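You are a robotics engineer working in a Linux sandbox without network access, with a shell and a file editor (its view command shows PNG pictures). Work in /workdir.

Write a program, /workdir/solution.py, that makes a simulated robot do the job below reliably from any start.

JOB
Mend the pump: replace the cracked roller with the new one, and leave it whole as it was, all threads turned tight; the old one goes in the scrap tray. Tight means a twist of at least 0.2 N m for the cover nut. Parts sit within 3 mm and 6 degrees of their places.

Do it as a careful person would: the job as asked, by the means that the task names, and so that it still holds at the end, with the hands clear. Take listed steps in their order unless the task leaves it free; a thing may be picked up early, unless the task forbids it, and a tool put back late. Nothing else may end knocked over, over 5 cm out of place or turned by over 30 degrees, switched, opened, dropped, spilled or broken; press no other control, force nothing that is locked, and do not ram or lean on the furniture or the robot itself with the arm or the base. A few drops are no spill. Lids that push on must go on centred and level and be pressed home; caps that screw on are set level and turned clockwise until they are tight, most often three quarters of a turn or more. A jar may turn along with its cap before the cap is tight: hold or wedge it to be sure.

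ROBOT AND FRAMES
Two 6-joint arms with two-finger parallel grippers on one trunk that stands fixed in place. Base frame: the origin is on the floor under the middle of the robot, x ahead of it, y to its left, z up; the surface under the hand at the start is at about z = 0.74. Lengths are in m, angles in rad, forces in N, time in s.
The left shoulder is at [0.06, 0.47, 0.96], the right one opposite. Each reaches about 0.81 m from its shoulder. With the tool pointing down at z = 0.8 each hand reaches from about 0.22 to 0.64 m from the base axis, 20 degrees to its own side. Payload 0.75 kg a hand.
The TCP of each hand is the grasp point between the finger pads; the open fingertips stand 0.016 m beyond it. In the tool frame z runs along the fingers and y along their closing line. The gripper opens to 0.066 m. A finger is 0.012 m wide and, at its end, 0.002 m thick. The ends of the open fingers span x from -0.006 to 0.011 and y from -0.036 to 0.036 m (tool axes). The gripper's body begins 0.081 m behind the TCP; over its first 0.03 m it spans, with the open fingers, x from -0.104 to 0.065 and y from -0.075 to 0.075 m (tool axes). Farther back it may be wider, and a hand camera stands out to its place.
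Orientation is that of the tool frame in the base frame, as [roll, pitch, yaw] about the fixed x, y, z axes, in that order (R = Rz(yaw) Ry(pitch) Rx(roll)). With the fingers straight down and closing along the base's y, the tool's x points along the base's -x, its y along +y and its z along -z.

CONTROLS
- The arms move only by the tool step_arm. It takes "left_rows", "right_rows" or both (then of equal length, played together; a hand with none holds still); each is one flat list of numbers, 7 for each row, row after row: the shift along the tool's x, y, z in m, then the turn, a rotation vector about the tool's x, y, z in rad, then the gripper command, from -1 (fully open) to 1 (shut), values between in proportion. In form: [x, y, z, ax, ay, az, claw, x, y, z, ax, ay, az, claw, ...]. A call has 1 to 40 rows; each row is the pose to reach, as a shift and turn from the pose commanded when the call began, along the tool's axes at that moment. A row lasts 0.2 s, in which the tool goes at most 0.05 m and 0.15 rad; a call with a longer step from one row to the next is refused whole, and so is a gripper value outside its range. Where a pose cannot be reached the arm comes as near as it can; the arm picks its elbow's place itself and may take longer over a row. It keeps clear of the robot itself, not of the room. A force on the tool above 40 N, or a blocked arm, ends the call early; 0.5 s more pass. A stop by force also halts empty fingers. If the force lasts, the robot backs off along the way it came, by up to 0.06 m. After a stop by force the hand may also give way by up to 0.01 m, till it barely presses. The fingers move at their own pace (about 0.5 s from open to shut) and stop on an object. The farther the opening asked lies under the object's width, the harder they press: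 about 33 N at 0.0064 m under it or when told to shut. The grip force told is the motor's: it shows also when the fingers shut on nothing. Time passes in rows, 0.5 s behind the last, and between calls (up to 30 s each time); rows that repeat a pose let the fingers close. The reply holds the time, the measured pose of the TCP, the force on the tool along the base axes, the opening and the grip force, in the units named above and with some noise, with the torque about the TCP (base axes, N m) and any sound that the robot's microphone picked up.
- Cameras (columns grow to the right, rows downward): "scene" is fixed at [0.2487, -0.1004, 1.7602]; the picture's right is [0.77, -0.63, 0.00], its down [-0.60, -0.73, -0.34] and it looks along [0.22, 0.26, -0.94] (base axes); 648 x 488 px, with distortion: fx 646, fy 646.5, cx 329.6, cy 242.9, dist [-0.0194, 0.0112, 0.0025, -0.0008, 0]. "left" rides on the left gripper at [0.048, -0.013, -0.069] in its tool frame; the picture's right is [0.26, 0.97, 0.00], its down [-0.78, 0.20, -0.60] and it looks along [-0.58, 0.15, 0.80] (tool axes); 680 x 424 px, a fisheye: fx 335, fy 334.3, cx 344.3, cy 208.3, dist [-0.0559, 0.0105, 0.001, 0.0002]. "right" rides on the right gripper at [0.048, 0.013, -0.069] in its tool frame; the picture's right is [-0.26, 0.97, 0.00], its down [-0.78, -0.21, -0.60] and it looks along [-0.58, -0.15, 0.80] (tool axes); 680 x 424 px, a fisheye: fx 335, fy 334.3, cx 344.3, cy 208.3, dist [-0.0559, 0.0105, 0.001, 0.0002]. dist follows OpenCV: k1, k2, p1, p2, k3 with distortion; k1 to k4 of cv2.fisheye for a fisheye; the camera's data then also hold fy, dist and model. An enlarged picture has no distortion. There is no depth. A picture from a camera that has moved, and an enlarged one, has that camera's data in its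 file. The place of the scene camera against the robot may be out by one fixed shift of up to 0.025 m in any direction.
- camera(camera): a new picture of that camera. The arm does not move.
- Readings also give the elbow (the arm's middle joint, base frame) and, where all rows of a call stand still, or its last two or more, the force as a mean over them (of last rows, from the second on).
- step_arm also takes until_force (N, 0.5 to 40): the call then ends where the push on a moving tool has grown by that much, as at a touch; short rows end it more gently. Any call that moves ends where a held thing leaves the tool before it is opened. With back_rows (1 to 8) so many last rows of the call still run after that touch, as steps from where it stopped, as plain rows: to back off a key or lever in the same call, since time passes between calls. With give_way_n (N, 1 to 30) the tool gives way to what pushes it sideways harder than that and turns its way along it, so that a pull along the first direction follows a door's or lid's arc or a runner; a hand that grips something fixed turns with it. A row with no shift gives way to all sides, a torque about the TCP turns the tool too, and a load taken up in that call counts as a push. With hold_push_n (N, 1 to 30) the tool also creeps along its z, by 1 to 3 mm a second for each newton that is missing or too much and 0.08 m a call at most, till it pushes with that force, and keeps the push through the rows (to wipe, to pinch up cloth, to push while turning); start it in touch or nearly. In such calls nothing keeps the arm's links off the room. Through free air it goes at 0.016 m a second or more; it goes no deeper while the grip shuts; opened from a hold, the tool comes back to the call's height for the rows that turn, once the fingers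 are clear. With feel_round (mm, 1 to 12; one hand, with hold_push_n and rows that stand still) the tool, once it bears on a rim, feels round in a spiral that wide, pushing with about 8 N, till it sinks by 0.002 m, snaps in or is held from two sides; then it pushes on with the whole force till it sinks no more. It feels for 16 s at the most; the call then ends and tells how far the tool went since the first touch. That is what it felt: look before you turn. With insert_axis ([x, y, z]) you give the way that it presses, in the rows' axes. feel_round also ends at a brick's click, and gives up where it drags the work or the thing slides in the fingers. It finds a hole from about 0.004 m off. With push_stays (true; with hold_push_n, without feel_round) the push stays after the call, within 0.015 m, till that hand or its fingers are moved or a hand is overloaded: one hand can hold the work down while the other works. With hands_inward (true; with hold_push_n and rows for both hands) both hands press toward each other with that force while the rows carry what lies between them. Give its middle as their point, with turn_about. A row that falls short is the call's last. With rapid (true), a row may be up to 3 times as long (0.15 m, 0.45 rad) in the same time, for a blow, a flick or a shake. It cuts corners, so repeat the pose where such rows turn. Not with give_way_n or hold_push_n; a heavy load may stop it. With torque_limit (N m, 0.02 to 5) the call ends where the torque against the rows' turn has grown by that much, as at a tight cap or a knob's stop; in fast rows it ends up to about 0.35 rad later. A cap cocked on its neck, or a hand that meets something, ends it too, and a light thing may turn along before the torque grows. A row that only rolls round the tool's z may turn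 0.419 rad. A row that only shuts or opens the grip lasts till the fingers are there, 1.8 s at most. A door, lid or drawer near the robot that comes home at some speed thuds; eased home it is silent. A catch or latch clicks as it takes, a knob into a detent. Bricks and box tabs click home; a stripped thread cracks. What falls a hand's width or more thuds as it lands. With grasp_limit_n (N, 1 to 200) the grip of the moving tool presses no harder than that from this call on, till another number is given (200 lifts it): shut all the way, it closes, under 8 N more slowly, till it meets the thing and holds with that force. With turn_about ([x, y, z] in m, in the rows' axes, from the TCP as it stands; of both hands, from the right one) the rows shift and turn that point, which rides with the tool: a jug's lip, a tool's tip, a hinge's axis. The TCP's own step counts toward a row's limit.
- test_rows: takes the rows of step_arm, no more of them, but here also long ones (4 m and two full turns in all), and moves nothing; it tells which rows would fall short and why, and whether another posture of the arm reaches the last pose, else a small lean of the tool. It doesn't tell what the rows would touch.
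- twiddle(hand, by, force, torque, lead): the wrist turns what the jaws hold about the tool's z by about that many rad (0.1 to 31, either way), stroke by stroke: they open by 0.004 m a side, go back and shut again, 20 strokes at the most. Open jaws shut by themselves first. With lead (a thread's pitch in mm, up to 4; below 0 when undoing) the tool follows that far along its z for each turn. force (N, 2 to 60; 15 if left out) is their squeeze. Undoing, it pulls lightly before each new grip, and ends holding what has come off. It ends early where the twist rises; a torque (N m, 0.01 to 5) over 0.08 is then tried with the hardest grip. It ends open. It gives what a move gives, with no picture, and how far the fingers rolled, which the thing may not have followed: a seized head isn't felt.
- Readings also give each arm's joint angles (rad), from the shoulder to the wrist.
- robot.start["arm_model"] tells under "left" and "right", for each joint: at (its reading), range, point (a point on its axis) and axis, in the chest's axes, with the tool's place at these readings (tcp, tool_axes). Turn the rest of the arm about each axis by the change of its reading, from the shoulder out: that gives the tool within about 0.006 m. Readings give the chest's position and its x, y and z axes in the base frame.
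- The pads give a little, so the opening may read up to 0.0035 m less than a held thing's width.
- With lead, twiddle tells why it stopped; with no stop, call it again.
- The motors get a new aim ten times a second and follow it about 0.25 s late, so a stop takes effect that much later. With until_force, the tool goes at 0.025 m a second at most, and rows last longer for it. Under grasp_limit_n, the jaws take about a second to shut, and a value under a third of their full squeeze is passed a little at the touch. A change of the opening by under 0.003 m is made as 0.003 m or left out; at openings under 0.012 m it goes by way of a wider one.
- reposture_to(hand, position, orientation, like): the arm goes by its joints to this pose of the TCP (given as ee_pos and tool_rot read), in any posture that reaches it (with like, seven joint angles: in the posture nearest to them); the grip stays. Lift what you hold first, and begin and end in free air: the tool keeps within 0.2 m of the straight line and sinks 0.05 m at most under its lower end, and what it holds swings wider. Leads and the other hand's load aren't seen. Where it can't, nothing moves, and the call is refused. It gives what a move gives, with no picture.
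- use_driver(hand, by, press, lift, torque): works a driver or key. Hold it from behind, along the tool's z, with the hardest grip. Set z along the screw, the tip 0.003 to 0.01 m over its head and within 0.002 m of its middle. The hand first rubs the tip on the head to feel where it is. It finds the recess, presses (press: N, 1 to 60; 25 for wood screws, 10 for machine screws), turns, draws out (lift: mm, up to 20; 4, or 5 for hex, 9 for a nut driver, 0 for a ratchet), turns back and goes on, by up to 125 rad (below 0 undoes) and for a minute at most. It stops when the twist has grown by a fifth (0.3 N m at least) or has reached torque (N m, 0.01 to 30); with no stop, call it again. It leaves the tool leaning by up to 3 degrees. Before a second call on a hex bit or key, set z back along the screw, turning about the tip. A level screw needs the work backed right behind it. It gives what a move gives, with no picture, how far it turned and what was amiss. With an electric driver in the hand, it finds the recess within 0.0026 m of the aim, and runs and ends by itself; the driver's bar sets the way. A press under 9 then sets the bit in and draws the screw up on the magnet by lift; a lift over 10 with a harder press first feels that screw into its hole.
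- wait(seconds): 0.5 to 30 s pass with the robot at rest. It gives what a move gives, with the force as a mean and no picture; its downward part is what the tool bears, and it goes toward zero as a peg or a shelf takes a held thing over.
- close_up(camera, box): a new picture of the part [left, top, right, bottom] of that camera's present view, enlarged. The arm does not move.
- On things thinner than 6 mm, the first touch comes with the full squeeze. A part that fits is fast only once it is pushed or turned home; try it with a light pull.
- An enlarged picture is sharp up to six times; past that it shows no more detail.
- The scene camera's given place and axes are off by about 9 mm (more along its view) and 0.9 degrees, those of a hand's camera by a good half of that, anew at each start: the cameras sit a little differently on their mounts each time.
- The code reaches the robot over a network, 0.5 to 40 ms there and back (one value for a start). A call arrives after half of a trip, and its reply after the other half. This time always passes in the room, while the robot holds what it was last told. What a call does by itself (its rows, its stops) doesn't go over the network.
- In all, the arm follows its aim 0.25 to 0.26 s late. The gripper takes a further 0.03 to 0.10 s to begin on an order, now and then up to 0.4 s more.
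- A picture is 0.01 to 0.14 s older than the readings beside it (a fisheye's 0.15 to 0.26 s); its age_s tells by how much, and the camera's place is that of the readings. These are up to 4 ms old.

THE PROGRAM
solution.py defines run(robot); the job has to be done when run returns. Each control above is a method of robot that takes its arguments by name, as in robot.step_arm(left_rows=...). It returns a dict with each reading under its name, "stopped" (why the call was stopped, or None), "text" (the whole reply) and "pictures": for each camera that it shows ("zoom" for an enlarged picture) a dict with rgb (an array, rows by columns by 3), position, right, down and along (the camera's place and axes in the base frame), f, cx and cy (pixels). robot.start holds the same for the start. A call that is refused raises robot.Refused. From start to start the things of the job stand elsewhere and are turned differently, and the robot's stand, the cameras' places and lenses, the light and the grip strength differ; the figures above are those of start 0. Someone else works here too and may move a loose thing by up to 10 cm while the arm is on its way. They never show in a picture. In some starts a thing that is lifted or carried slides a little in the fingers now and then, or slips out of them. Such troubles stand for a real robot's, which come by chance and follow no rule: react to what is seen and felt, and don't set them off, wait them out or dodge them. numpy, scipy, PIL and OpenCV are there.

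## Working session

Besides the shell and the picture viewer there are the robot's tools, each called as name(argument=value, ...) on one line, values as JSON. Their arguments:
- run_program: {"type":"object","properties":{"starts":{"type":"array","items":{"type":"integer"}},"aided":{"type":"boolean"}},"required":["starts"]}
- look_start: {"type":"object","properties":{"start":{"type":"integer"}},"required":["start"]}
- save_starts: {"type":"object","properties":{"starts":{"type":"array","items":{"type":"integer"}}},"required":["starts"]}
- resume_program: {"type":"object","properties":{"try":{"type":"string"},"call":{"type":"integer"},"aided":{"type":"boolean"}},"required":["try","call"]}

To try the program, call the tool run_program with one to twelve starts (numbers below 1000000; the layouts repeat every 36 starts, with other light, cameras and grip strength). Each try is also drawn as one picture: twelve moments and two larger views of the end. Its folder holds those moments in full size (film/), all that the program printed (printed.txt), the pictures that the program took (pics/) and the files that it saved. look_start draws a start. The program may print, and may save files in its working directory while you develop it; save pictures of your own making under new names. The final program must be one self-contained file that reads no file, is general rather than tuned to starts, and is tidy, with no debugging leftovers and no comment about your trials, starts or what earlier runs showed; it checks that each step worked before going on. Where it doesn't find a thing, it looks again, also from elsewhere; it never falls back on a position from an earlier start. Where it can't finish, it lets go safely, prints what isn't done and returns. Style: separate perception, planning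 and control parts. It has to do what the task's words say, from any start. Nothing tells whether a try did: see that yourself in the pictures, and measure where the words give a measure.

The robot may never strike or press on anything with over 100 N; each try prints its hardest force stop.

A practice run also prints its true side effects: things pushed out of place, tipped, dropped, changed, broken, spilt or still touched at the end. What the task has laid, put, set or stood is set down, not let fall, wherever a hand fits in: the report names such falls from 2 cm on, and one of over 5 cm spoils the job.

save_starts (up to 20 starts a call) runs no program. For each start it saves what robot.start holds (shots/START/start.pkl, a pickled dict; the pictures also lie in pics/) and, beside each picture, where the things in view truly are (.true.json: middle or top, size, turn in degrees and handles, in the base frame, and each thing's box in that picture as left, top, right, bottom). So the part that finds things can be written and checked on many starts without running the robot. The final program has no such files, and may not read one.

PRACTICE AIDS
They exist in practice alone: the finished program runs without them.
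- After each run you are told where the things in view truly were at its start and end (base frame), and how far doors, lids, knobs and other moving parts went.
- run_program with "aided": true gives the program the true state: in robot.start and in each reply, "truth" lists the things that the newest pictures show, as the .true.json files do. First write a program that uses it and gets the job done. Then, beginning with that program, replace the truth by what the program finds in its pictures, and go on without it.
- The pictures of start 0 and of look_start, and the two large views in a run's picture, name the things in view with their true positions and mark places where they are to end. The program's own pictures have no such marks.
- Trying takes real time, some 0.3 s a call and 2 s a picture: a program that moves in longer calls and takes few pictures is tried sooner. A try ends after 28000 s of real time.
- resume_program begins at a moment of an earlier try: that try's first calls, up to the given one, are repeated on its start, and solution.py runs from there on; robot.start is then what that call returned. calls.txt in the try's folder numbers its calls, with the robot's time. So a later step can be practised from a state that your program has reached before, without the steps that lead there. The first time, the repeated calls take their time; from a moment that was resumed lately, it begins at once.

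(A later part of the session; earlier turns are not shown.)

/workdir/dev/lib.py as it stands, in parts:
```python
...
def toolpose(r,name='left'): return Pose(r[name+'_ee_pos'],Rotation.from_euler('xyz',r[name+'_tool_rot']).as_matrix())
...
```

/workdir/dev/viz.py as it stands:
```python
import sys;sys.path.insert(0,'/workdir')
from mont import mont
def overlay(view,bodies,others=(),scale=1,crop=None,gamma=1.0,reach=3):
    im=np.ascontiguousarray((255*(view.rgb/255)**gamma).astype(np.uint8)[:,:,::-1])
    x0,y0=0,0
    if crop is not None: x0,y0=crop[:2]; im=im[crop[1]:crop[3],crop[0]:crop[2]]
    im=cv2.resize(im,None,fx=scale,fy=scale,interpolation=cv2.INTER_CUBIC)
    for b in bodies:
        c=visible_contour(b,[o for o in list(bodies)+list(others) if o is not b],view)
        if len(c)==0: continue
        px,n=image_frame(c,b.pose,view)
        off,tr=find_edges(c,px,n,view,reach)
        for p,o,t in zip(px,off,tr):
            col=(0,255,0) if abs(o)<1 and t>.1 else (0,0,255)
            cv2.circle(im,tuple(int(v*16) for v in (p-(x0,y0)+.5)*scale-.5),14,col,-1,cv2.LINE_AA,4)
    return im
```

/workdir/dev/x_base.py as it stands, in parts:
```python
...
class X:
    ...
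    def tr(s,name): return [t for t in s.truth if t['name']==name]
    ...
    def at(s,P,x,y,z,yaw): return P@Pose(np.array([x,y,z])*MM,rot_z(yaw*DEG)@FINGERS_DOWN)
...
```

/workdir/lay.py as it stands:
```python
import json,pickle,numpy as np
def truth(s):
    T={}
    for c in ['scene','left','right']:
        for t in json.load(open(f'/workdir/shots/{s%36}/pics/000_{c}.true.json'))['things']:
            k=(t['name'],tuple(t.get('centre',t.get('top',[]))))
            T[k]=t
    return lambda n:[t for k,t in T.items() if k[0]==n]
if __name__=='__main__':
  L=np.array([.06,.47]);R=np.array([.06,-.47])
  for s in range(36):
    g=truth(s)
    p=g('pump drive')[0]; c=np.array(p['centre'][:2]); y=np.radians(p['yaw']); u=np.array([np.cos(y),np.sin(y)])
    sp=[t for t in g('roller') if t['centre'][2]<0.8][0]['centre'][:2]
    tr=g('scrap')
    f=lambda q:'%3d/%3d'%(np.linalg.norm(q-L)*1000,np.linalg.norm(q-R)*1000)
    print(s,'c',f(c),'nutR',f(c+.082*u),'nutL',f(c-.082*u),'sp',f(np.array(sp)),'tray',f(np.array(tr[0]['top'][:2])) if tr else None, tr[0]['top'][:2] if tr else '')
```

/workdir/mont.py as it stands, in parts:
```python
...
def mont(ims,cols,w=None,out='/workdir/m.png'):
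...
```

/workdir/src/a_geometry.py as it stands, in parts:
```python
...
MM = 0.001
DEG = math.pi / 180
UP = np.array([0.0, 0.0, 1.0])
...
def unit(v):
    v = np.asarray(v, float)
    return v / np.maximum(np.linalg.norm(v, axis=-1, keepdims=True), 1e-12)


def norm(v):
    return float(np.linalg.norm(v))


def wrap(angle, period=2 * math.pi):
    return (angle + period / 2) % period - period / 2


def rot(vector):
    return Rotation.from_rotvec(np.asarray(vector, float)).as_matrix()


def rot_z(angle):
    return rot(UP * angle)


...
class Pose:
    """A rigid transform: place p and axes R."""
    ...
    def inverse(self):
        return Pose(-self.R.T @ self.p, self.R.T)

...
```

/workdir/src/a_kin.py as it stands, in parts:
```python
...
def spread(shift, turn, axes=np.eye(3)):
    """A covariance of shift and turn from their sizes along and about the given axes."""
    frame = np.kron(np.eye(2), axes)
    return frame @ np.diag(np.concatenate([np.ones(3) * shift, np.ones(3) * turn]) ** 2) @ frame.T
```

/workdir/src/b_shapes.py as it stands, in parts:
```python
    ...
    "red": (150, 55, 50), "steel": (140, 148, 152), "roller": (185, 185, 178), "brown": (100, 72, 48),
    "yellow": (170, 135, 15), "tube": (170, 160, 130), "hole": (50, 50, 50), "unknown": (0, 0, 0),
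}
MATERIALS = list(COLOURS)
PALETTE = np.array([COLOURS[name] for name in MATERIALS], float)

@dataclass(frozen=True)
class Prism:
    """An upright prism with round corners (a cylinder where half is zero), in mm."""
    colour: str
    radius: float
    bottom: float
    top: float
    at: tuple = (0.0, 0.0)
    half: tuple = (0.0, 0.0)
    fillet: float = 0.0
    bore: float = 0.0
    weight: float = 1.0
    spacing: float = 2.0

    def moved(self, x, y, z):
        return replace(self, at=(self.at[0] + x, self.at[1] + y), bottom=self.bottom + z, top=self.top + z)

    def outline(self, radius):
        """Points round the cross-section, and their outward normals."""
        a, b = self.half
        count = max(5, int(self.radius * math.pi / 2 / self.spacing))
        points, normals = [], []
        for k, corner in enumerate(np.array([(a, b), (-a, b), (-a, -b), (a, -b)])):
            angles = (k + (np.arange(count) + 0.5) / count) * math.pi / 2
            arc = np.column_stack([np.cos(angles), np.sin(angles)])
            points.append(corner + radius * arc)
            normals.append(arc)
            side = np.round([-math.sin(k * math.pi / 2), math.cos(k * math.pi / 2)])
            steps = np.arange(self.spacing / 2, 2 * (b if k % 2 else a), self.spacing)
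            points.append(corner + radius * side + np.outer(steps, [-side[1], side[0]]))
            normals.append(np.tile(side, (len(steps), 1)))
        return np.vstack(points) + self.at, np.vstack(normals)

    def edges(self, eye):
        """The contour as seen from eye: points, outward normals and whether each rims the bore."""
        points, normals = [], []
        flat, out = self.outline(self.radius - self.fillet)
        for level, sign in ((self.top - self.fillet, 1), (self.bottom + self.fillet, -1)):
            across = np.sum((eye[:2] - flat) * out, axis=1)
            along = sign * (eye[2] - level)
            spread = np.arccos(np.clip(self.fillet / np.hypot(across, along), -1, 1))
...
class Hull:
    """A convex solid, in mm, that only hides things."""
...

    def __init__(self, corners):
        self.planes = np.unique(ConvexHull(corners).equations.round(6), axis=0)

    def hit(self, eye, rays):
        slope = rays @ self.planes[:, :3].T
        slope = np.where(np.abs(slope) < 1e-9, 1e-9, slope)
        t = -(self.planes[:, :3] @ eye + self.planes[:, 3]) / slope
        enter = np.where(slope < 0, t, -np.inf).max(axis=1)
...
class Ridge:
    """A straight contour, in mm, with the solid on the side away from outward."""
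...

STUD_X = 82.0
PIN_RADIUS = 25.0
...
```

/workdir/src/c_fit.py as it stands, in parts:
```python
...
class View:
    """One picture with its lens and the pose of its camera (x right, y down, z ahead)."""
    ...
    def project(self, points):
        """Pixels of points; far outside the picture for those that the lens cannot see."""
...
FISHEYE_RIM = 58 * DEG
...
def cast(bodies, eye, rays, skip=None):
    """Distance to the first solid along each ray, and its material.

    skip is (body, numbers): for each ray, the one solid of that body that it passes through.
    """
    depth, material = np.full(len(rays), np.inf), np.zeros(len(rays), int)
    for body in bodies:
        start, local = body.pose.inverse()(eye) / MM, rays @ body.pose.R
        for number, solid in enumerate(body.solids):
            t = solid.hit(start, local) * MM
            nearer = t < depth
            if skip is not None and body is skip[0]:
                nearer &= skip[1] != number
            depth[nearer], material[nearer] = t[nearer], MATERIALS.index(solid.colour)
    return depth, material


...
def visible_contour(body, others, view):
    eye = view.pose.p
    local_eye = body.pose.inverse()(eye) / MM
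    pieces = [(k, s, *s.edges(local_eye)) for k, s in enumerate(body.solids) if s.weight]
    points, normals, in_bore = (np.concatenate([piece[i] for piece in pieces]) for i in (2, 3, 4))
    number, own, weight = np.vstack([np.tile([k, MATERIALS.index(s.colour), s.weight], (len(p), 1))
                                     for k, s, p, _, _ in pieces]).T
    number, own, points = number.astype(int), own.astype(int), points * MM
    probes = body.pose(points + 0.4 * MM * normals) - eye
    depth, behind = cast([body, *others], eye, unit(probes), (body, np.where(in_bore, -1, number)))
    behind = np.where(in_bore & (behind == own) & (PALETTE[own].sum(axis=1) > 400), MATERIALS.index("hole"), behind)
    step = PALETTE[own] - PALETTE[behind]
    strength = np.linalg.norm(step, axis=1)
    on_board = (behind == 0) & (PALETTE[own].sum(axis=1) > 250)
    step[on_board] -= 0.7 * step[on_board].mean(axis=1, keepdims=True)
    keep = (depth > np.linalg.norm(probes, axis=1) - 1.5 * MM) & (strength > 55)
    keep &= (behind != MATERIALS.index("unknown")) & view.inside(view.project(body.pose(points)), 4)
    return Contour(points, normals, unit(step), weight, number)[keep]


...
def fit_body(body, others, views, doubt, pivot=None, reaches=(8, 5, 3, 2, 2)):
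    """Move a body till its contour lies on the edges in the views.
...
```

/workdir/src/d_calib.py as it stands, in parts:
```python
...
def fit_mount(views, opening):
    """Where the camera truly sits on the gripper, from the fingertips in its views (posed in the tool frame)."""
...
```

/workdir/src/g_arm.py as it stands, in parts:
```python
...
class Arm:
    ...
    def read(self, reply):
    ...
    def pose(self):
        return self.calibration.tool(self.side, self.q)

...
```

View /workdir/m.png

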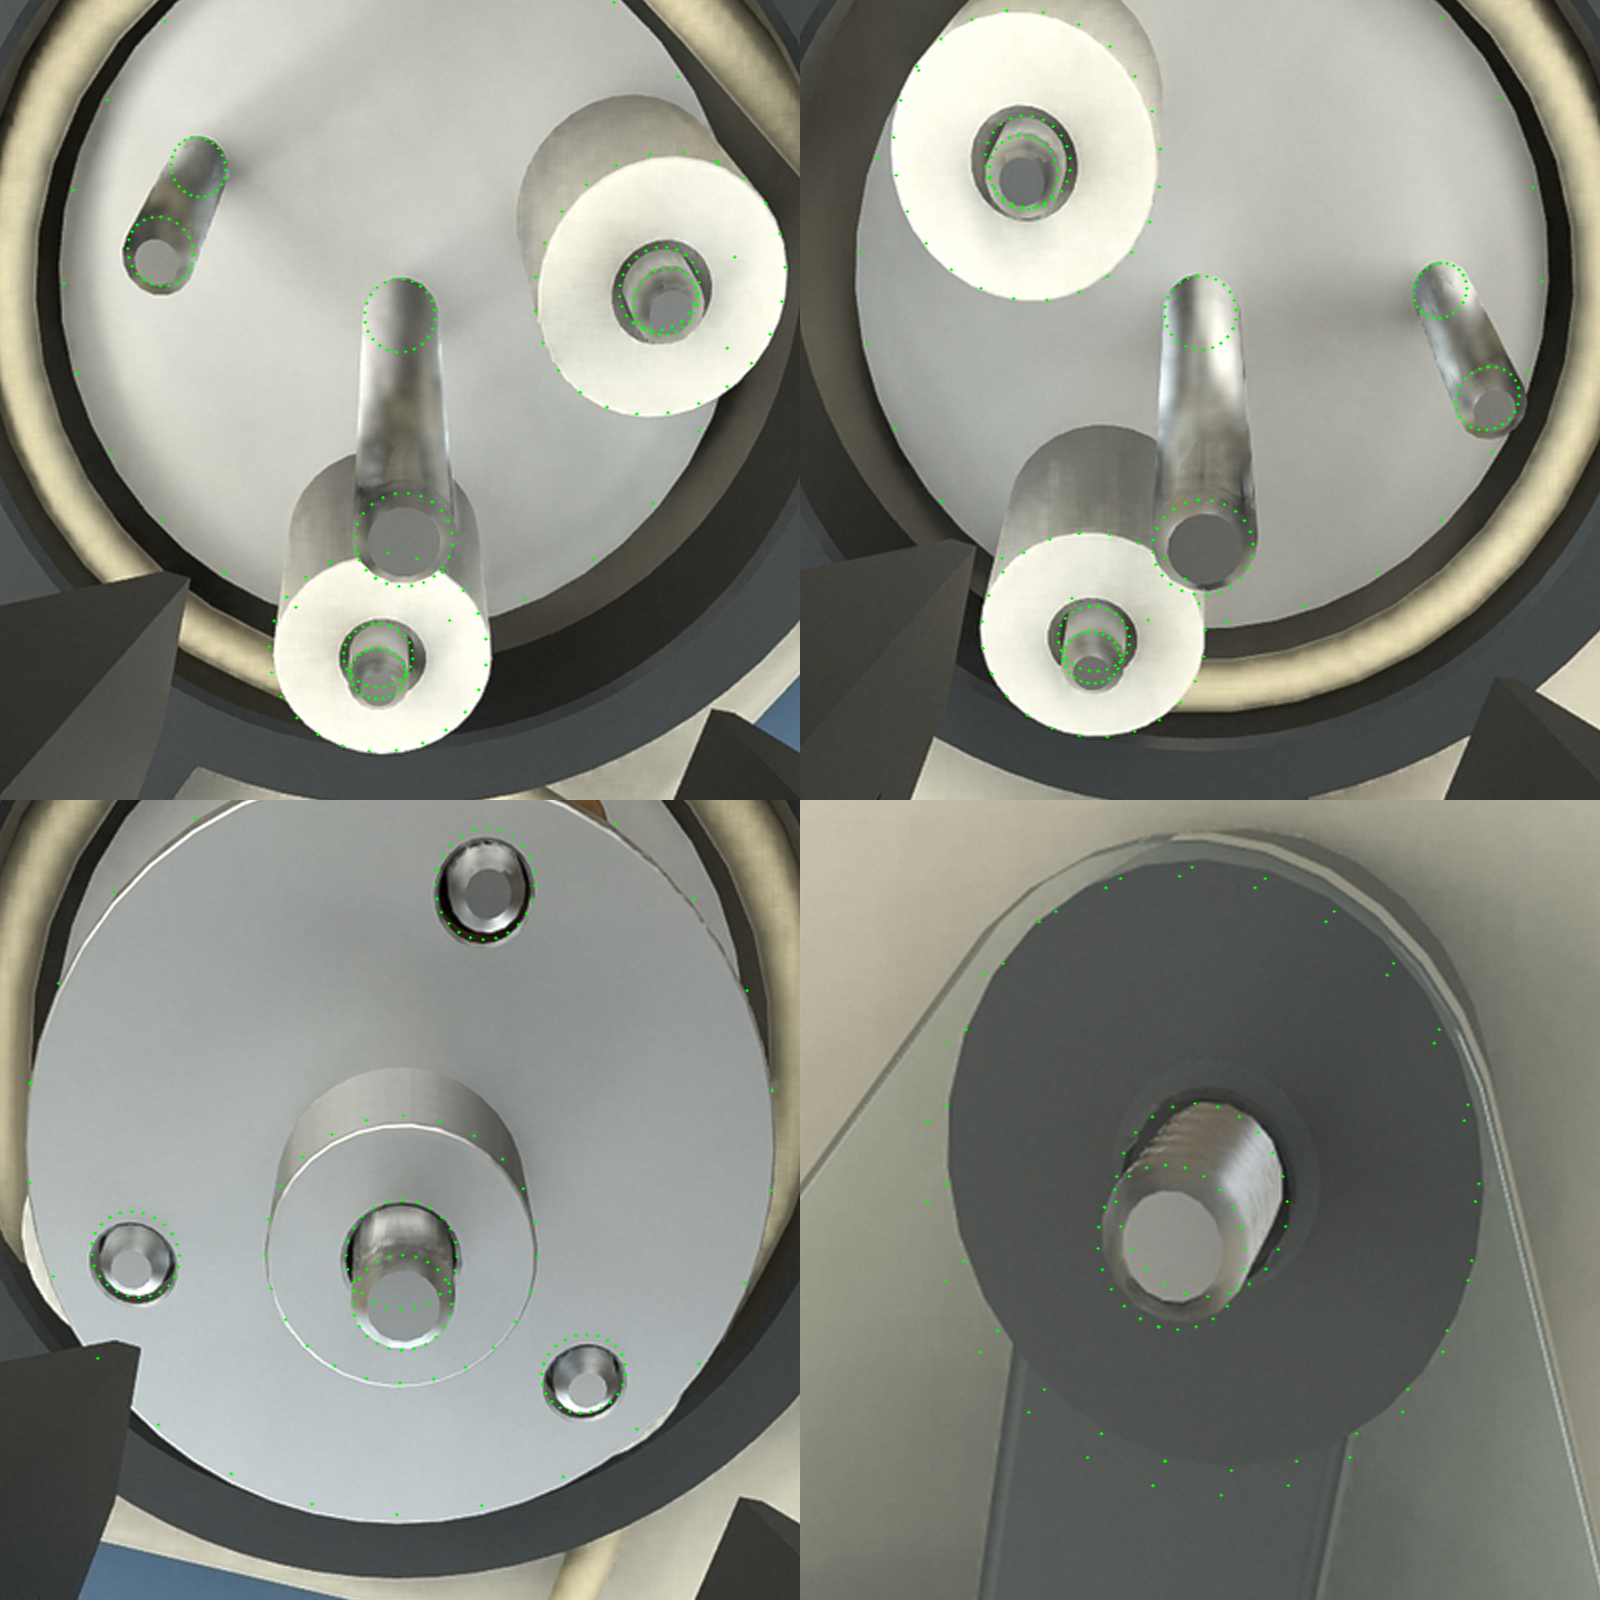

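```bash
cd /workdir
cat > dev/t10.py <<'EOF'
exec(open('/workdir/dev/lib.py').read())
from lay import truth
for s in range(0,36,3):
    st=pickle.load(open(f'/workdir/shots/{s}/start.pkl','rb'));v=View(st['pictures']['left']);im=v.smooth.reshape(-1,3)
    c=im/(im.sum(1,keepdims=True)+1);blue=(c[:,2]-c[:,0]>.1)&(im.sum(1)>120);yel=(c[:,2]<.15)&(im.sum(1)>200);red=(c[:,0]>.45)&(c[:,1]<.3)&(im.sum(1)>150)
    br=im.sum(1);w=br>np.percentile(br,98)
    print(s,'blue',np.median(im[blue],0).round(),np.percentile((c[:,2]-c[:,0])[blue],[10,50,90]),'yel',np.median(im[yel],0).round() if yel.any() else '','top',np.median(im[w],0).round(),'finger',v.smooth[300,490].round())
mont([pickle.load(open(f'/workdir/shots/{s}/start.pkl','rb'))['pictures']['left']['rgb'][:260,:,::-1] for s in (3,9,13,15,21,24,28,31,33)],3)
EOF
python3 dev/t10.py; cat mont.py
```

```text
0 blue [ 90. 117. 140.] [0.13 0.15 0.15] yel [151. 119.  31.] top [225. 219. 198.] finger [33. 32. 29.]
3 blue [109. 145. 179.] [0.15 0.16 0.17] yel [186. 150.  37.] top [255. 255. 254.] finger [42. 41. 39.]
6 blue [118. 162. 214.] [0.15 0.19 0.2 ] yel [204. 173.  49.] top [254. 255. 255.] finger [39. 39. 38.]
9 blue [ 83. 112. 142.] [0.14 0.18 0.19] yel [120.  91.  26.] top [197. 200. 197.] finger [19. 18. 17.]
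12 blue [ 79. 111. 150.] [0.1  0.22 0.23] yel [129. 106.  30.] top [190. 205. 214.] finger [24. 25. 27.]
15 blue [ 73. 104. 135.] [0.18 0.2  0.21] yel [134. 112.  31.] top [190. 197. 193.] finger [30. 32. 32.]
18 blue [ 85. 111. 139.] [0.14 0.16 0.17] yel [146. 107.  31.] top [205. 200. 188.] finger [32. 31. 29.]
21 blue [ 68.  92. 112.] [0.15 0.16 0.17] yel [127. 100.  24.] top [178. 177. 163.] finger [24. 24. 21.]
24 blue [ 88. 124. 157.] [0.17 0.19 0.2 ] yel [140. 117.  34.] top [202. 216. 214.] finger [16. 15. 16.]
27 blue [ 85. 112. 134.] [0.13 0.15 0.16] yel [130.  98.  27.] top [225. 230. 214.] finger [68. 70. 67.]
30 blue [ 82. 109. 132.] [0.14 0.16 0.17] yel [142. 113.  28.] top [240. 249. 254.] finger [29. 29. 24.]
33 blue [ 92. 129. 160.] [0.17 0.18 0.19] yel [124. 101.  30.] top [194. 202. 193.] finger [26. 27. 26.]
import sys,cv2,numpy as np
def mont(ims,cols,w=None,out='/workdir/m.png'):
    ims=[cv2.imread(i) if isinstance(i,str) else i for i in ims]
    if w: ims=[cv2.resize(i,(w,int(i.shape[0]*w/i.shape[1])),interpolation=cv2.INTER_AREA if w<i.shape[1] else cv2.INTER_CUBIC) for i in ims]
    rows=[]
    for k in range(0,len(ims),cols):
        r=ims[k:k+cols];H=max(i.shape[0] for i in r)
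        rows.append(np.hstack([np.pad(i,((0,H-i.shape[0]),(0,0),(0,0))) for i in r]))
    W=max(r.shape[1] for r in rows)
    cv2.imwrite(out,np.vstack([np.pad(r,((0,0),(0,W-r.shape[1]),(0,0))) for r in rows]))
if __name__=='__main__':
    mont(sys.argv[3:],int(sys.argv[1]),int(sys.argv[2]) or None)
```

View /workdir/m.png

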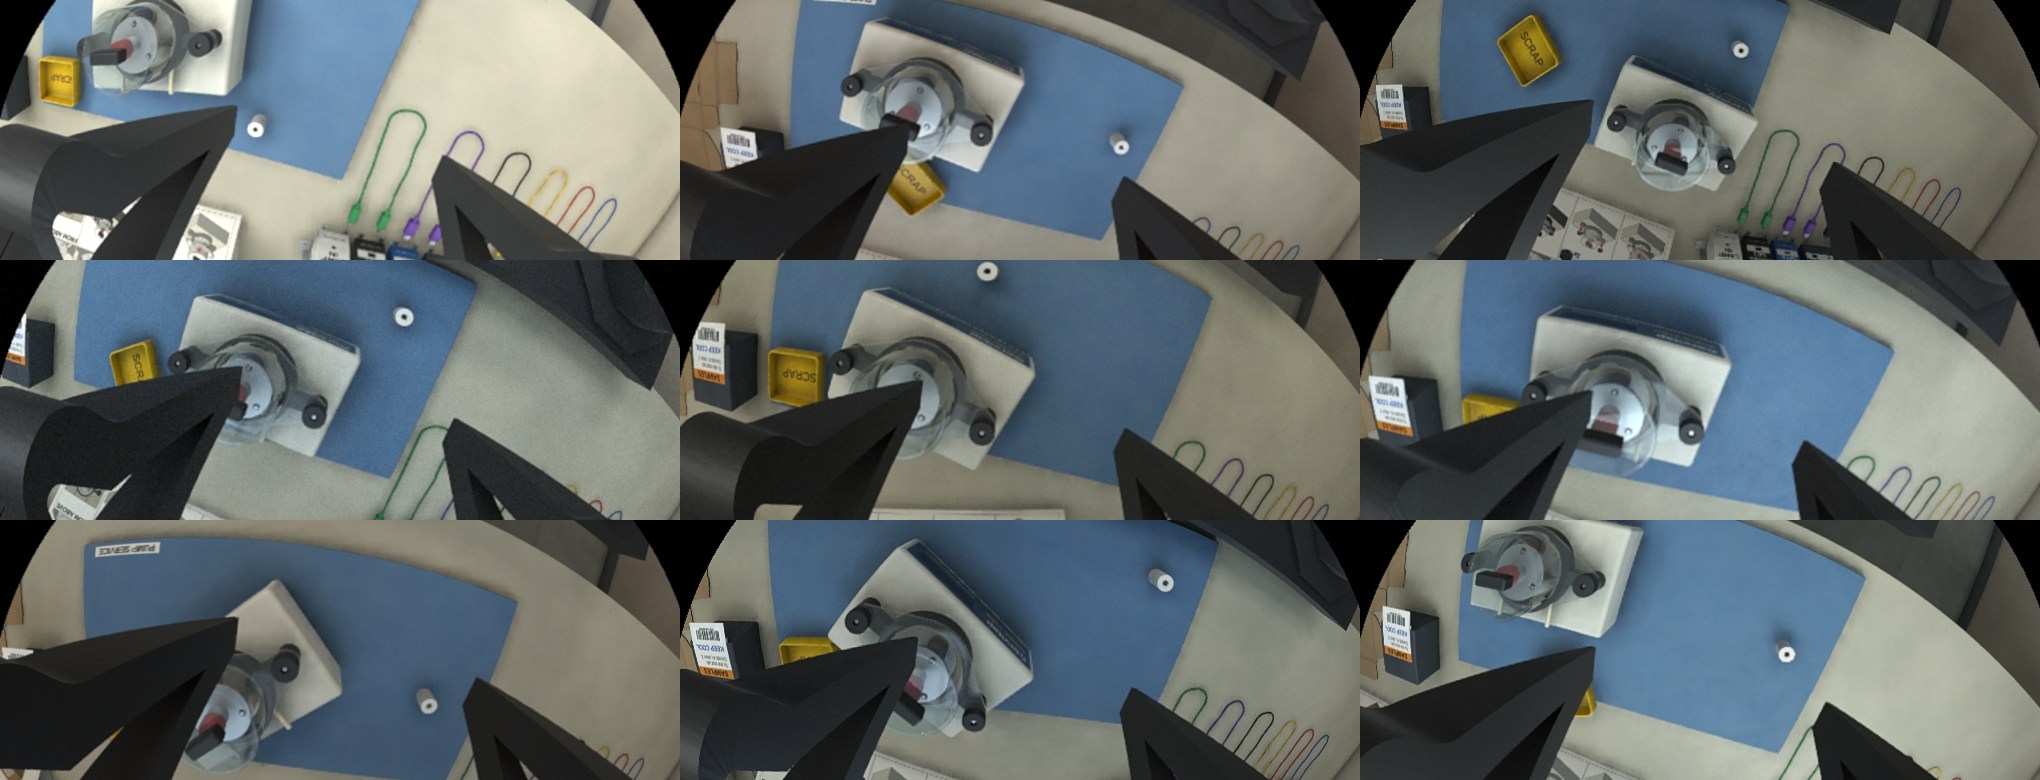

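```bash
cd /workdir; python3 - <<'EOF'
s=open('/workdir/src/b_shapes.py').read()
s=s[:s.index("STUD_X = 82.0")]
s=s.replace('''"hole": (50, 50, 50), "unknown": (0, 0, 0),
''','''"hole": (25, 25, 25), "unknown": (0, 0, 0),
    "glass": (0, 0, 0),
''')
s=s.replace('''    def moved(self, x, y, z):
        return replace(self, at=(self.at[0] + x, self.at[1] + y), bottom=self.bottom + z, top=self.top + z)

''','''    def moved(self, x, y, z):
        return replace(self, at=(self.at[0] + x, self.at[1] + y), bottom=self.bottom + z, top=self.top + z)

    def distance(self, points):
        """How far points lie outside the cross-section."""
        beyond = np.abs(points[..., :2] - self.at) - self.half
        return np.linalg.norm(np.maximum(beyond, 0), axis=-1) + np.minimum(beyond.max(axis=-1), 0) - self.radius

    def skin(self):
        flat = self.outline(self.radius)[0]
        return np.vstack([np.column_stack([flat, np.full(len(flat), z)]) for z in (self.bottom, self.top)])

''')
s=s.replace('''    def __init__(self, corners):
        self.planes = np.unique(ConvexHull(corners).equations.round(6), axis=0)
''','''    def __init__(self, corners):
        self.corners = np.array(corners, float)
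        self.planes = np.unique(ConvexHull(corners).equations.round(6), axis=0)

    def skin(self):
        return np.linspace(self.corners[:, None], self.corners, 12).reshape(-1, 3)
''')
s=s.replace('''@dataclass
class Body:''','''@dataclass(frozen=True)
class Rim:
    """A level circle, in mm, that is lighter (shade 1) or darker (shade -1) inside than outside."""
    radius: float
    level: float
    shade: int
    at: tuple = (0.0, 0.0)
    near_side_only: bool = False
    colour: str = "hole"
    weight: float = 1.0

    def moved(self, x, y, z):
        return replace(self, at=(self.at[0] + x, self.at[1] + y), level=self.level + z)

    def edges(self, eye):
        out = circle(1.0, int(6 * self.radius))
        points = np.column_stack([self.radius * out + self.at, np.full(len(out), self.level)])
        out = np.column_stack([out, np.zeros(len(out))])
        n = unit(np.cross(np.cross(UP, out), eye - points))
        n *= np.sign(np.sum(n * out, axis=1))[:, None]
        shown = (np.sum(unit(eye - points) * out, axis=1) > 0.1) | (not self.near_side_only)
        return points[shown], n[shown], np.zeros(shown.sum(), bool)

    def hit(self, eye, rays):
        return np.full(len(rays), np.inf)


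@dataclass
class Body:''')
s+='''@dataclass(frozen=True)
class Probe:
    """Points, in mm, that show a tint (sign 1) or do not (sign -1) at one of some heights."""
    tint: str
    sign: int
    heights: tuple
    points: np.ndarray


@dataclass(frozen=True, eq=False)
class Kind:
    """What a thing looks like and how it is held. Its origin is the middle of its foot; sizes in mm."""
    solids: list
    probes: list
    symmetry: float = 0.0
    width: float = 0.0
    grip_level: float = 0.0

    @property
    def prisms(self):
        return [solid for solid in self.solids if isinstance(solid, Prism)]

    @property
    def radius(self):
        return max(norm(np.abs(solid.at) + solid.half) + solid.radius for solid in self.prisms)

    @property
    def height(self):
        return max(solid.top for solid in self.prisms)


def mirrored(*points):
    return np.array([(sx * x, sy * y) for x, y in points for sx in (1, -1) for sy in (1, -1)], float)


def disc_probes(tint, inner, outer, top):
    return [Probe(tint, 1, (top,), np.vstack([circle(radius, 12) for radius in inner])),
            Probe(tint, -1, (0, top), circle(outer, 16))]


def roller_kind(colour, tint):
    return Kind([Prism(colour, 11, 0, 30, spacing=1), Rim(4.3, 30, -1), Rim(11, 30, 1, near_side_only=True)],
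                disc_probes(tint, (7.5,), 16, 30), width=21, grip_level=32)


STUD_X, STUD_TOP, PIN_TOP, SHAFT_TOP = 82.0, 112.0, 119.0, 143.0
PINS = circle(25.0, 3, 270 * DEG)

DRIVE = Kind(
    [Prism("white", 6, 3, 75, half=(99, 64), fillet=6, spacing=3), Prism("dark", 52.9, 75, 94.8, bore=42),
     Prism("tube", 41, 75, 88, bore=36.5, weight=0), Prism("steel", 36, 75, 82, weight=0),
     Prism("steel", 4, 82, SHAFT_TOP, weight=0),
     *(solid for side in (1, -1) for solid in (
         Prism("dark", 0.01, 75, 94, at=(side * 62, 0), half=(12, 7.87)),
         Prism("dark", 11.9, 75, 94.8, at=(side * STUD_X, 0)),
         Prism("steel", 3, 95, STUD_TOP, at=(side * STUD_X, 0), weight=0),
         Prism("tube", 3, 82, 88, at=(side * 39, 54), half=(0, 20), weight=0)))],
    [Probe("light", 1, (75,), mirrored((92, 57), (92, 35), (65, 57), (70, 40), (30, 60))),
     Probe("dark", 1, (95,), np.vstack([mirrored((82, 5), (66, 0)), circle(48, 12)])),
     Probe("board", 1, (0, 75), mirrored((118, 20), (118, 60), (95, 83), (55, 83), (20, 83)))],
    symmetry=math.pi)
NUT = Kind([Prism("black", 12.72, 4.6, 15.3, spacing=1), Prism("black", 8, 0, 4.6, weight=0)],
           disc_probes("dark", (8,), 18, 15), width=24, grip_level=22.5)
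CAP = Kind([Prism("red", 11.9, 0, 16.2, fillet=1.5, spacing=1)],
           disc_probes("red", (3, 8), 17, 16), width=23, grip_level=19)
PLATE = Kind([Prism("steel", 33, 0, 4, spacing=1.5), Prism("steel", 11, 4, 21, weight=0), Rim(4.7, 21, -1),
              *(Rim(4, 4, -1, tuple(pin)) for pin in PINS)],
             disc_probes("light", (17, 28), 39, 4), symmetry=120 * DEG, width=21, grip_level=23)
COVER = Kind([Prism("black", 3.1, 61.2, 79.2, half=(16.76, 3.83), fillet=3.1, spacing=1),
              Prism("glass", 47, 5, 61, weight=0),
              *(Prism("glass", 53 - abs(x) / 2, 0, 5, at=(x, 0), weight=0) for x in (-82, -55, -28, 0, 28, 55, 82))],
             [Probe("dark", 1, (78,), mirrored((3, 3), (9, 3), (15, 3))),
              Probe("dark", -1, (61, 79), mirrored((26, 3), (5, 13), (16, 13)))],
             symmetry=math.pi, width=13, grip_level=83)
ROLLER = roller_kind("roller", "light")
CRACKED_ROLLER = roller_kind("brown", "brown")
TRAY = Kind([Prism("yellow", 8, 0, 26, half=(42, 32))],
            [Probe("yellow", 1, (4, 26), mirrored((44, 12), (44, 32), (25, 34), (8, 34), (20, 20))),
             Probe("yellow", -1, (0, 26), mirrored((57, 12), (57, 32), (38, 47), (12, 47)))],
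            symmetry=math.pi)
TRAY_FLOOR = 4.0


def finger_ridges(opening):
    """The contours of the two fingertips, in the tool frame."""
    y = opening / MM / 2 - 0.07
    return [ridge for s in (1, -1) for ridge in (
        Ridge((8.24, s * y, 16), (-0.69, s * y, 16), (0, -s, 1)),
        Ridge((-1.55, s * (y + 0.1), 15), (-9.76, s * (y + 2.3), -8), (-1, -s, 0)),
        Ridge((8.94, s * (y + 2.33), 15), (12.34, s * (y + 9.59), -2), (1, s * 0.2, 1)))]


def finger_hulls(opening, margin=0.8):
    """The room that the two fingers take up, in the tool frame."""
    y, m = opening / MM / 2, margin
    tip = [(x, dy, 16 + m) for x in (-1.2 - m, 8.7 + m) for dy in (-m, 2 + m)]
    waist = [(x, dy, -32) for x in (-19 - m, 18.4 + m) for dy in (4.5 - m, 22.7 + m)]
    root = [(x, dy, z) for x in (-28, 32) for dy in (6, 32) for z in (-38, -75)]
    return [Hull([(x, s * (y + dy), z) for x, dy, z in corners])
            for s in (1, -1) for corners in (tip + waist, waist + root)]


def hand_points(opening):
    """Points on the fingers, the gripper's body and its camera, in the tool frame (m)."""
    depths, points = (0, 25, 45, 55, 70), []
    for depth in range(0, 81, 8):
        near, far, thick = (np.interp(depth, depths, sizes) for sizes in (
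            (9, 14, 18, 23, 28), (-1, -10, -19.5, -23, -28), (2, 13, 22, 25.5, 27)))
        points += [(x, s * (opening / MM / 2 + y), 16 - depth) for x in np.linspace(far, near, 5)
                   for y in (0.096 * depth, thick) for s in (1, -1)]
    points += [(x, y, -81) for x in np.linspace(-104, 65, 12) for y in np.linspace(-75, 75, 10)]
    points += [(x, y, -72) for x in (-28, 0, 28) for y in np.linspace(-75, 75, 10)]
    points += [(x, y, -62) for x in (40, 60) for y in (-24, 0, 24)]
    return np.array(points) * MM
'''
open('/workdir/src/b_shapes.py','w').write(s)

s=open('/workdir/src/a_geometry.py').read()
s=s.replace('''def rot(vector):''','''def ramp(values, low, high):
    return np.clip((values - low) / (high - low), 0, 1)


def circle(radius, count, first=0.0):
    angles = first + np.arange(count) * 2 * math.pi / count
    return radius * np.column_stack([np.cos(angles), np.sin(angles)])


def rot(vector):''')
open('/workdir/src/a_geometry.py','w').write(s)

s=open('/workdir/src/c_fit.py').read()
s=s.replace('''        for number, solid in enumerate(body.solids):
            t = solid''','''        for number, solid in enumerate(body.solids):
            if solid.colour == "glass":
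                continue
            t = solid''')
s=s.replace('''    number, own, weight = np.vstack([np.tile([k, MATERIALS.index(s.colour), s.weight], (len(p), 1))
                                     for k, s, p, _, _ in pieces]).T''','''    number, own, weight, shade = np.vstack([
        np.tile([k, MATERIALS.index(s.colour), s.weight, getattr(s, "shade", 0)], (len(p), 1))
        for k, s, p, _, _ in pieces]).T''')
s=s.replace('''    behind = np.where(in_bore & (behind == own) & (PALETTE[own].sum(axis=1) > 400), MATERIALS.index("hole"), behind)
    step = PALETTE[own] - PALETTE[behind]
''','''    step = np.where(shade[:, None], shade[:, None] * PALETTE[MATERIALS.index("white")], PALETTE[own] - PALETTE[behind])
''')
s=s.replace('''    keep &= (behind != MATERIALS.index("unknown")) & view''','''    keep &= ((behind != MATERIALS.index("unknown")) | (shade != 0)) & view''')
open('/workdir/src/c_fit.py','w').write(s)
EOF
cat > src/c_search.py <<'EOF'


# ============================================================================ perception: searching the bench by colour

CELL = 3 * MM
GRID = np.stack(np.meshgrid(np.arange(0.12, 0.78, CELL), np.arange(-0.36, 0.66, CELL), indexing="ij"), axis=-1)
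BOARD_COLOUR = np.array([85.0, 115.0, 145.0])


def tints(view):
    """How much each pixel belongs to each class of colour, with the blue board as the white balance."""
    rgb = view.smooth + 3
    bluish = (rgb[..., 2] - rgb[..., 0] > 0.11 * rgb.sum(axis=2)) & (rgb.sum(axis=2) > 150)
    if bluish.sum() > 2000:
        rgb = rgb * (BOARD_COLOUR / np.percentile(rgb[bluish], 60, axis=0)).astype(np.float32)
    light = rgb.sum(axis=2) / BOARD_COLOUR.sum()
    r, g, b = np.moveaxis(rgb / rgb.sum(axis=2, keepdims=True), 2, 0)
    board = ramp(b - r, 0.09, 0.12) * ramp(light, 0.25, 0.35)
    grey = ramp(np.abs(b - r), 0.14, 0.09)
    return {"board": board,
            "light": grey * ramp(light, 0.72, 0.95),
            "dark": ramp(light, 0.8, 0.62) * (1 - board) * ramp(r - b, 0.2, 0.1),
            "red": ramp(r - g, 0.17, 0.24),
            "brown": ramp(r - b, 0.1, 0.17) * ramp(r - g, 0.24, 0.17) * ramp(r - g, 0.02, 0.05),
            "yellow": ramp(g - b, 0.14, 0.2) * ramp(r - g, -0.02, 0.02)}


def open_pixels(view, hiders):
    """The part of a picture that the lens shows and that none of these bodies hides."""
    columns, rows = np.meshgrid(np.arange(view.size[0]), np.arange(view.size[1]))
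    seen = np.hypot(columns - view.centre[0], rows - view.centre[1]) < 0.92 * view.focal[0] * FISHEYE_RIM
    hidden = np.zeros(seen.shape, np.uint8)
    for body in hiders:
        for solid in body.solids:
            if isinstance(solid, (Prism, Hull)):
                pixels = view.project(body.pose(solid.skin() * MM))
                pixels = pixels[np.abs(pixels).max(axis=1) < 2000].astype(np.int32)
                if len(pixels):
                    cv2.fillConvexPoly(hidden, cv2.convexHull(pixels), 1)
    return seen & (cv2.dilate(hidden, np.ones((5, 5), np.uint8)) == 0)


class Chart:
    """The tints of one view laid out on the bench's grid: 1 for yes, -1 for no, 0 where hidden."""

    def __init__(self, view, level, hiders):
        self.view, self.level, self.pixels = view, level, {}
        seen = open_pixels(view, hiders)
        self.votes = {name: ((2 * tint - 1) * seen).astype(np.float32) for name, tint in tints(view).items()}

    def layer(self, tint, height):
        if height not in self.pixels:
            points = np.dstack([GRID, np.full(GRID.shape[:2], self.level + height * MM)])
            self.pixels[height] = np.clip(self.view.project(points), -10, 5000).astype(np.float32)
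        return cv2.remap(self.votes[tint], self.pixels[height], None, cv2.INTER_LINEAR)

    def vote(self, tint, points):
        pixels = np.clip(self.view.project(points), -10, 5000).astype(np.float32)
        return float(cv2.remap(self.votes[tint], pixels[None], None, cv2.INTER_LINEAR).mean())

    def match(self, kind, bonus=0.0, count=1):
        """The best places for a thing of this kind, as (score, pose); bonus is added to the map of scores."""
        layers = [np.max([probe.sign * self.layer(probe.tint, z) for z in probe.heights], axis=0)
                  for probe in kind.probes]
        yaws = np.arange(0, math.pi, CELL * 2 / (kind.radius * MM)) if kind.symmetry == math.pi else [0.0]
        scores = np.zeros((len(yaws), *GRID.shape[:2]), np.float32)
        for score, yaw in zip(scores, yaws):
            for probe, layer in zip(kind.probes, layers):
                cells = np.round(probe.points @ rot_z(yaw)[:2, :2].T * MM / CELL).astype(int)
                half = np.abs(cells).max()
                padded = np.pad(layer, half)
                for i, j in cells + half:
                    score += padded[i:i + layer.shape[0], j:j + layer.shape[1]] / (len(cells) * len(layers))
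        best, found = scores.max(axis=0), []
        ranking = cv2.GaussianBlur(best, (0, 0), 0.8) + bonus
        for _ in range(count):
            i, j = np.unravel_index(ranking.argmax(), ranking.shape)
            found.append((float(best[i, j]), Pose([*GRID[i, j], self.level], rot_z(yaws[scores[:, i, j].argmax()]))))
            ranking = ranking - 9 * (np.linalg.norm(GRID - GRID[i, j], axis=2) < 20 * MM)
        return found
EOF
cat > dev/t11.py <<'EOF'
exec(open('/workdir/dev/lib.py').read())
from lay import truth
import time
ims=[]
for s in range(36):
    st=pickle.load(open(f'/workdir/shots/{s}/start.pkl','rb'));v=View(st['pictures']['left']);T=toolpose(st);g=truth(s)
    tv=View(st['pictures']['left'],T.inverse()@v.pose);m,f=fit_mount([tv],.066);v.pose=T@m
    F=Body(finger_hulls(.066),T);t0=time.time()
    c=Chart(v,.75,[F]);(sc,P),(sc2,_)=c.match(DRIVE,count=2);t1=time.time()
    t=g('pump drive')[0]
    S=DRIVE.solids+[x.moved(k*82,0,100) for k in (1,-1) for x in NUT.solids]+[x.moved(0,0,95) for x in COVER.solids]+[x.moved(0,0,133) for x in CAP.solids]+[replace(x,weight=0).moved(0,0,112) for x in PLATE.solids]
    fit=fit_body(Body(S,P),[F],[v],spread(.01,np.array([2,2,5])*DEG),P((0,0,.1)),(16,12,8,5,3,2,2))
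    c=Chart(v,fit.pose.p[2],[F,Body(S,fit.pose)])
    (r1,Rp),(r2,_)=c.match(ROLLER,count=2);(y1,Yp),(y2,_)=c.match(TRAY,count=2)
    sp=np.array([t for t in g('roller') if t['centre'][2]<0.8][0]['centre'][:2]);tr=g('scrap')
    print(s,'m%.2f pump %.2f/%.2f e%d y%d fit %.2f %d'%(f.share,sc,sc2,norm(P.p[:2]-t['centre'][:2])*1000,wrap(P.yaw-t['yaw']*DEG,np.pi)/DEG,fit.share,fit.count),'roller %.2f/%.2f e%d'%(r1,r2,norm(Rp.p[:2]-sp)*1000),'tray %.2f e%d'%(y1,norm(Yp.p[:2]-tr[0]['top'][:2])*1000 if tr else -1),'%.1fs'%(t1-t0))
    if s in(9,12,28,24):
        seen=open_pixels(v,[F]);t=tints(v)
        ims.append((np.dstack([t['board'],t['light'],np.maximum(t['dark']*.6,t['yellow'])])*255*(.4+.6*seen[...,None])).astype(np.uint8))
mont(ims,2)
EOF
python3 dev/t11.py
```

```text
0 m0.98 pump 0.71/0.34 e17 y-4 fit 0.92 683 roller 0.99/0.99 e268 tray 0.32 e473 0.2s
1 m0.99 pump 0.89/0.38 e14 y1 fit 0.94 753 roller 1.00/0.99 e529 tray 1.00 e15 0.2s
2 m0.93 pump 0.46/0.28 e3 y0 fit 0.89 434 roller 1.00/0.95 e4 tray 0.32 e627 0.2s
3 m1.00 pump 0.41/0.29 e13 y4 fit 0.86 538 roller 1.00/0.91 e16 tray 0.28 e303 0.2s
4 m0.93 pump 0.41/0.30 e4 y0 fit 0.92 272 roller 0.99/0.85 e420 tray 0.31 e586 0.2s
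5 m0.96 pump 0.50/0.28 e12 y2 fit 0.90 513 roller 0.94/0.92 e395 tray 0.53 e17 0.2s
6 m1.00 pump 0.69/0.32 e20 y-1 fit 0.91 716 roller 0.95/1.00 e569 tray 0.45 e17 0.2s
7 m0.92 pump 0.43/0.32 e15 y-5 fit 0.90 592 roller 1.00/0.97 e11 tray 0.31 e510 0.2s
8 m0.99 pump 0.52/0.36 e8 y0 fit 0.73 361 roller 0.99/0.98 e17 tray 0.31 e534 0.2s
9 m0.99 pump 0.63/0.27 e17 y1 fit 0.91 687 roller 1.00/0.94 e19 tray 0.61 e13 0.2s
10 m0.97 pump 0.49/0.30 e6 y-2 fit 0.85 555 roller 1.00/0.80 e5 tray 0.31 e523 0.2s
11 m0.93 pump 0.41/0.27 e3 y1 fit 0.91 381 roller 1.00/0.99 e22 tray 0.75 e11 0.2s
12 m1.00 pump 0.53/0.34 e49 y-3 fit 0.51 316 roller 1.00/1.00 e382 tray 0.32 e451 0.2s
13 m0.66 pump 0.36/0.17 e21 y-3 fit 0.89 728 roller 1.00/1.00 e491 tray 1.00 e25 0.2s
14 m0.99 pump 0.50/0.25 e24 y-7 fit 0.89 647 roller 1.00/0.99 e422 tray 0.90 e36 0.2s
15 m0.99 pump 0.52/0.35 e19 y-7 fit 0.91 555 roller 1.00/0.98 e509 tray 0.38 e30 0.2s
16 m0.93 pump 0.57/0.30 e0 y3 fit 0.62 334 roller 0.98/0.98 e319 tray 0.31 e499 0.2s
17 m0.96 pump 0.49/0.27 e7 y3 fit 0.89 571 roller 1.00/0.97 e6 tray 0.69 e19 0.2s
18 m0.99 pump 0.56/0.33 e11 y-4 fit 0.90 572 roller 0.98/1.00 e264 tray 0.31 e571 0.2s
19 m1.00 pump 0.78/0.40 e19 y0 fit 0.91 707 roller 0.97/0.91 e272 tray 0.31 e592 0.2s
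20 m0.96 pump 0.45/0.28 e10 y2 fit 0.49 300 roller 1.00/0.88 e4 tray 0.44 e11 0.2s
21 m1.00 pump 0.49/0.32 e11 y-7 fit 0.58 348 roller 0.93/0.93 e320 tray 0.52 e10 0.2s
22 m0.99 pump 0.60/0.27 e10 y0 fit 0.93 607 roller 0.98/1.00 e473 tray 0.44 e30 0.2s
23 m0.90 pump 0.36/0.31 e31 y1 fit 0.87 661 roller 1.00/1.00 e617 tray 1.00 e8 0.2s
24 m0.96 pump 0.63/0.33 e23 y-3 fit 0.89 609 roller 0.95/0.93 e229 tray 0.38 e37 0.2s
25 m0.99 pump 0.77/0.41 e7 y0 fit 0.87 687 roller 0.97/0.98 e6 tray 0.31 e627 0.2s
26 m0.95 pump 0.41/0.30 e12 y-1 fit 0.92 600 roller 0.98/0.80 e289 tray 0.91 e8 0.2s
27 m0.63 pump 0.43/0.23 e14 y0 fit 0.81 400 roller 1.00/1.00 e452 tray 0.31 e540 0.2s
28 m0.99 pump 0.42/0.34 e13 y15 fit 0.87 442 roller 1.00/1.00 e157 tray 0.31 e533 0.2s
29 m0.96 pump 0.45/0.34 e13 y3 fit 0.91 573 roller 1.00/0.94 e7 tray 0.31 e480 0.2s
30 m0.98 pump 0.34/0.31 e385 y89 fit 0.34 111 roller 0.97/0.99 e297 tray 0.76 e25 0.2s
31 m0.96 pump 0.49/0.35 e27 y2 fit 0.90 613 roller 1.00/0.99 e521 tray 0.34 e678 0.2s
32 m0.90 pump 0.48/0.31 e14 y1 fit 0.87 593 roller 1.00/1.00 e211 tray 1.00 e34 0.2s
33 m1.00 pump 0.69/0.33 e21 y-2 fit 0.89 677 roller 0.95/1.00 e519 tray 0.32 e18 0.2s
34 m0.96 pump 0.65/0.35 e15 y-4 fit 0.82 655 roller 1.00/0.99 e368 tray 0.44 e17 0.2s
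35 m0.94 pump 0.56/0.44 e12 y-2 fit 0.65 317 roller 1.00/1.00 e302 tray 0.31 e541 0.2s
```

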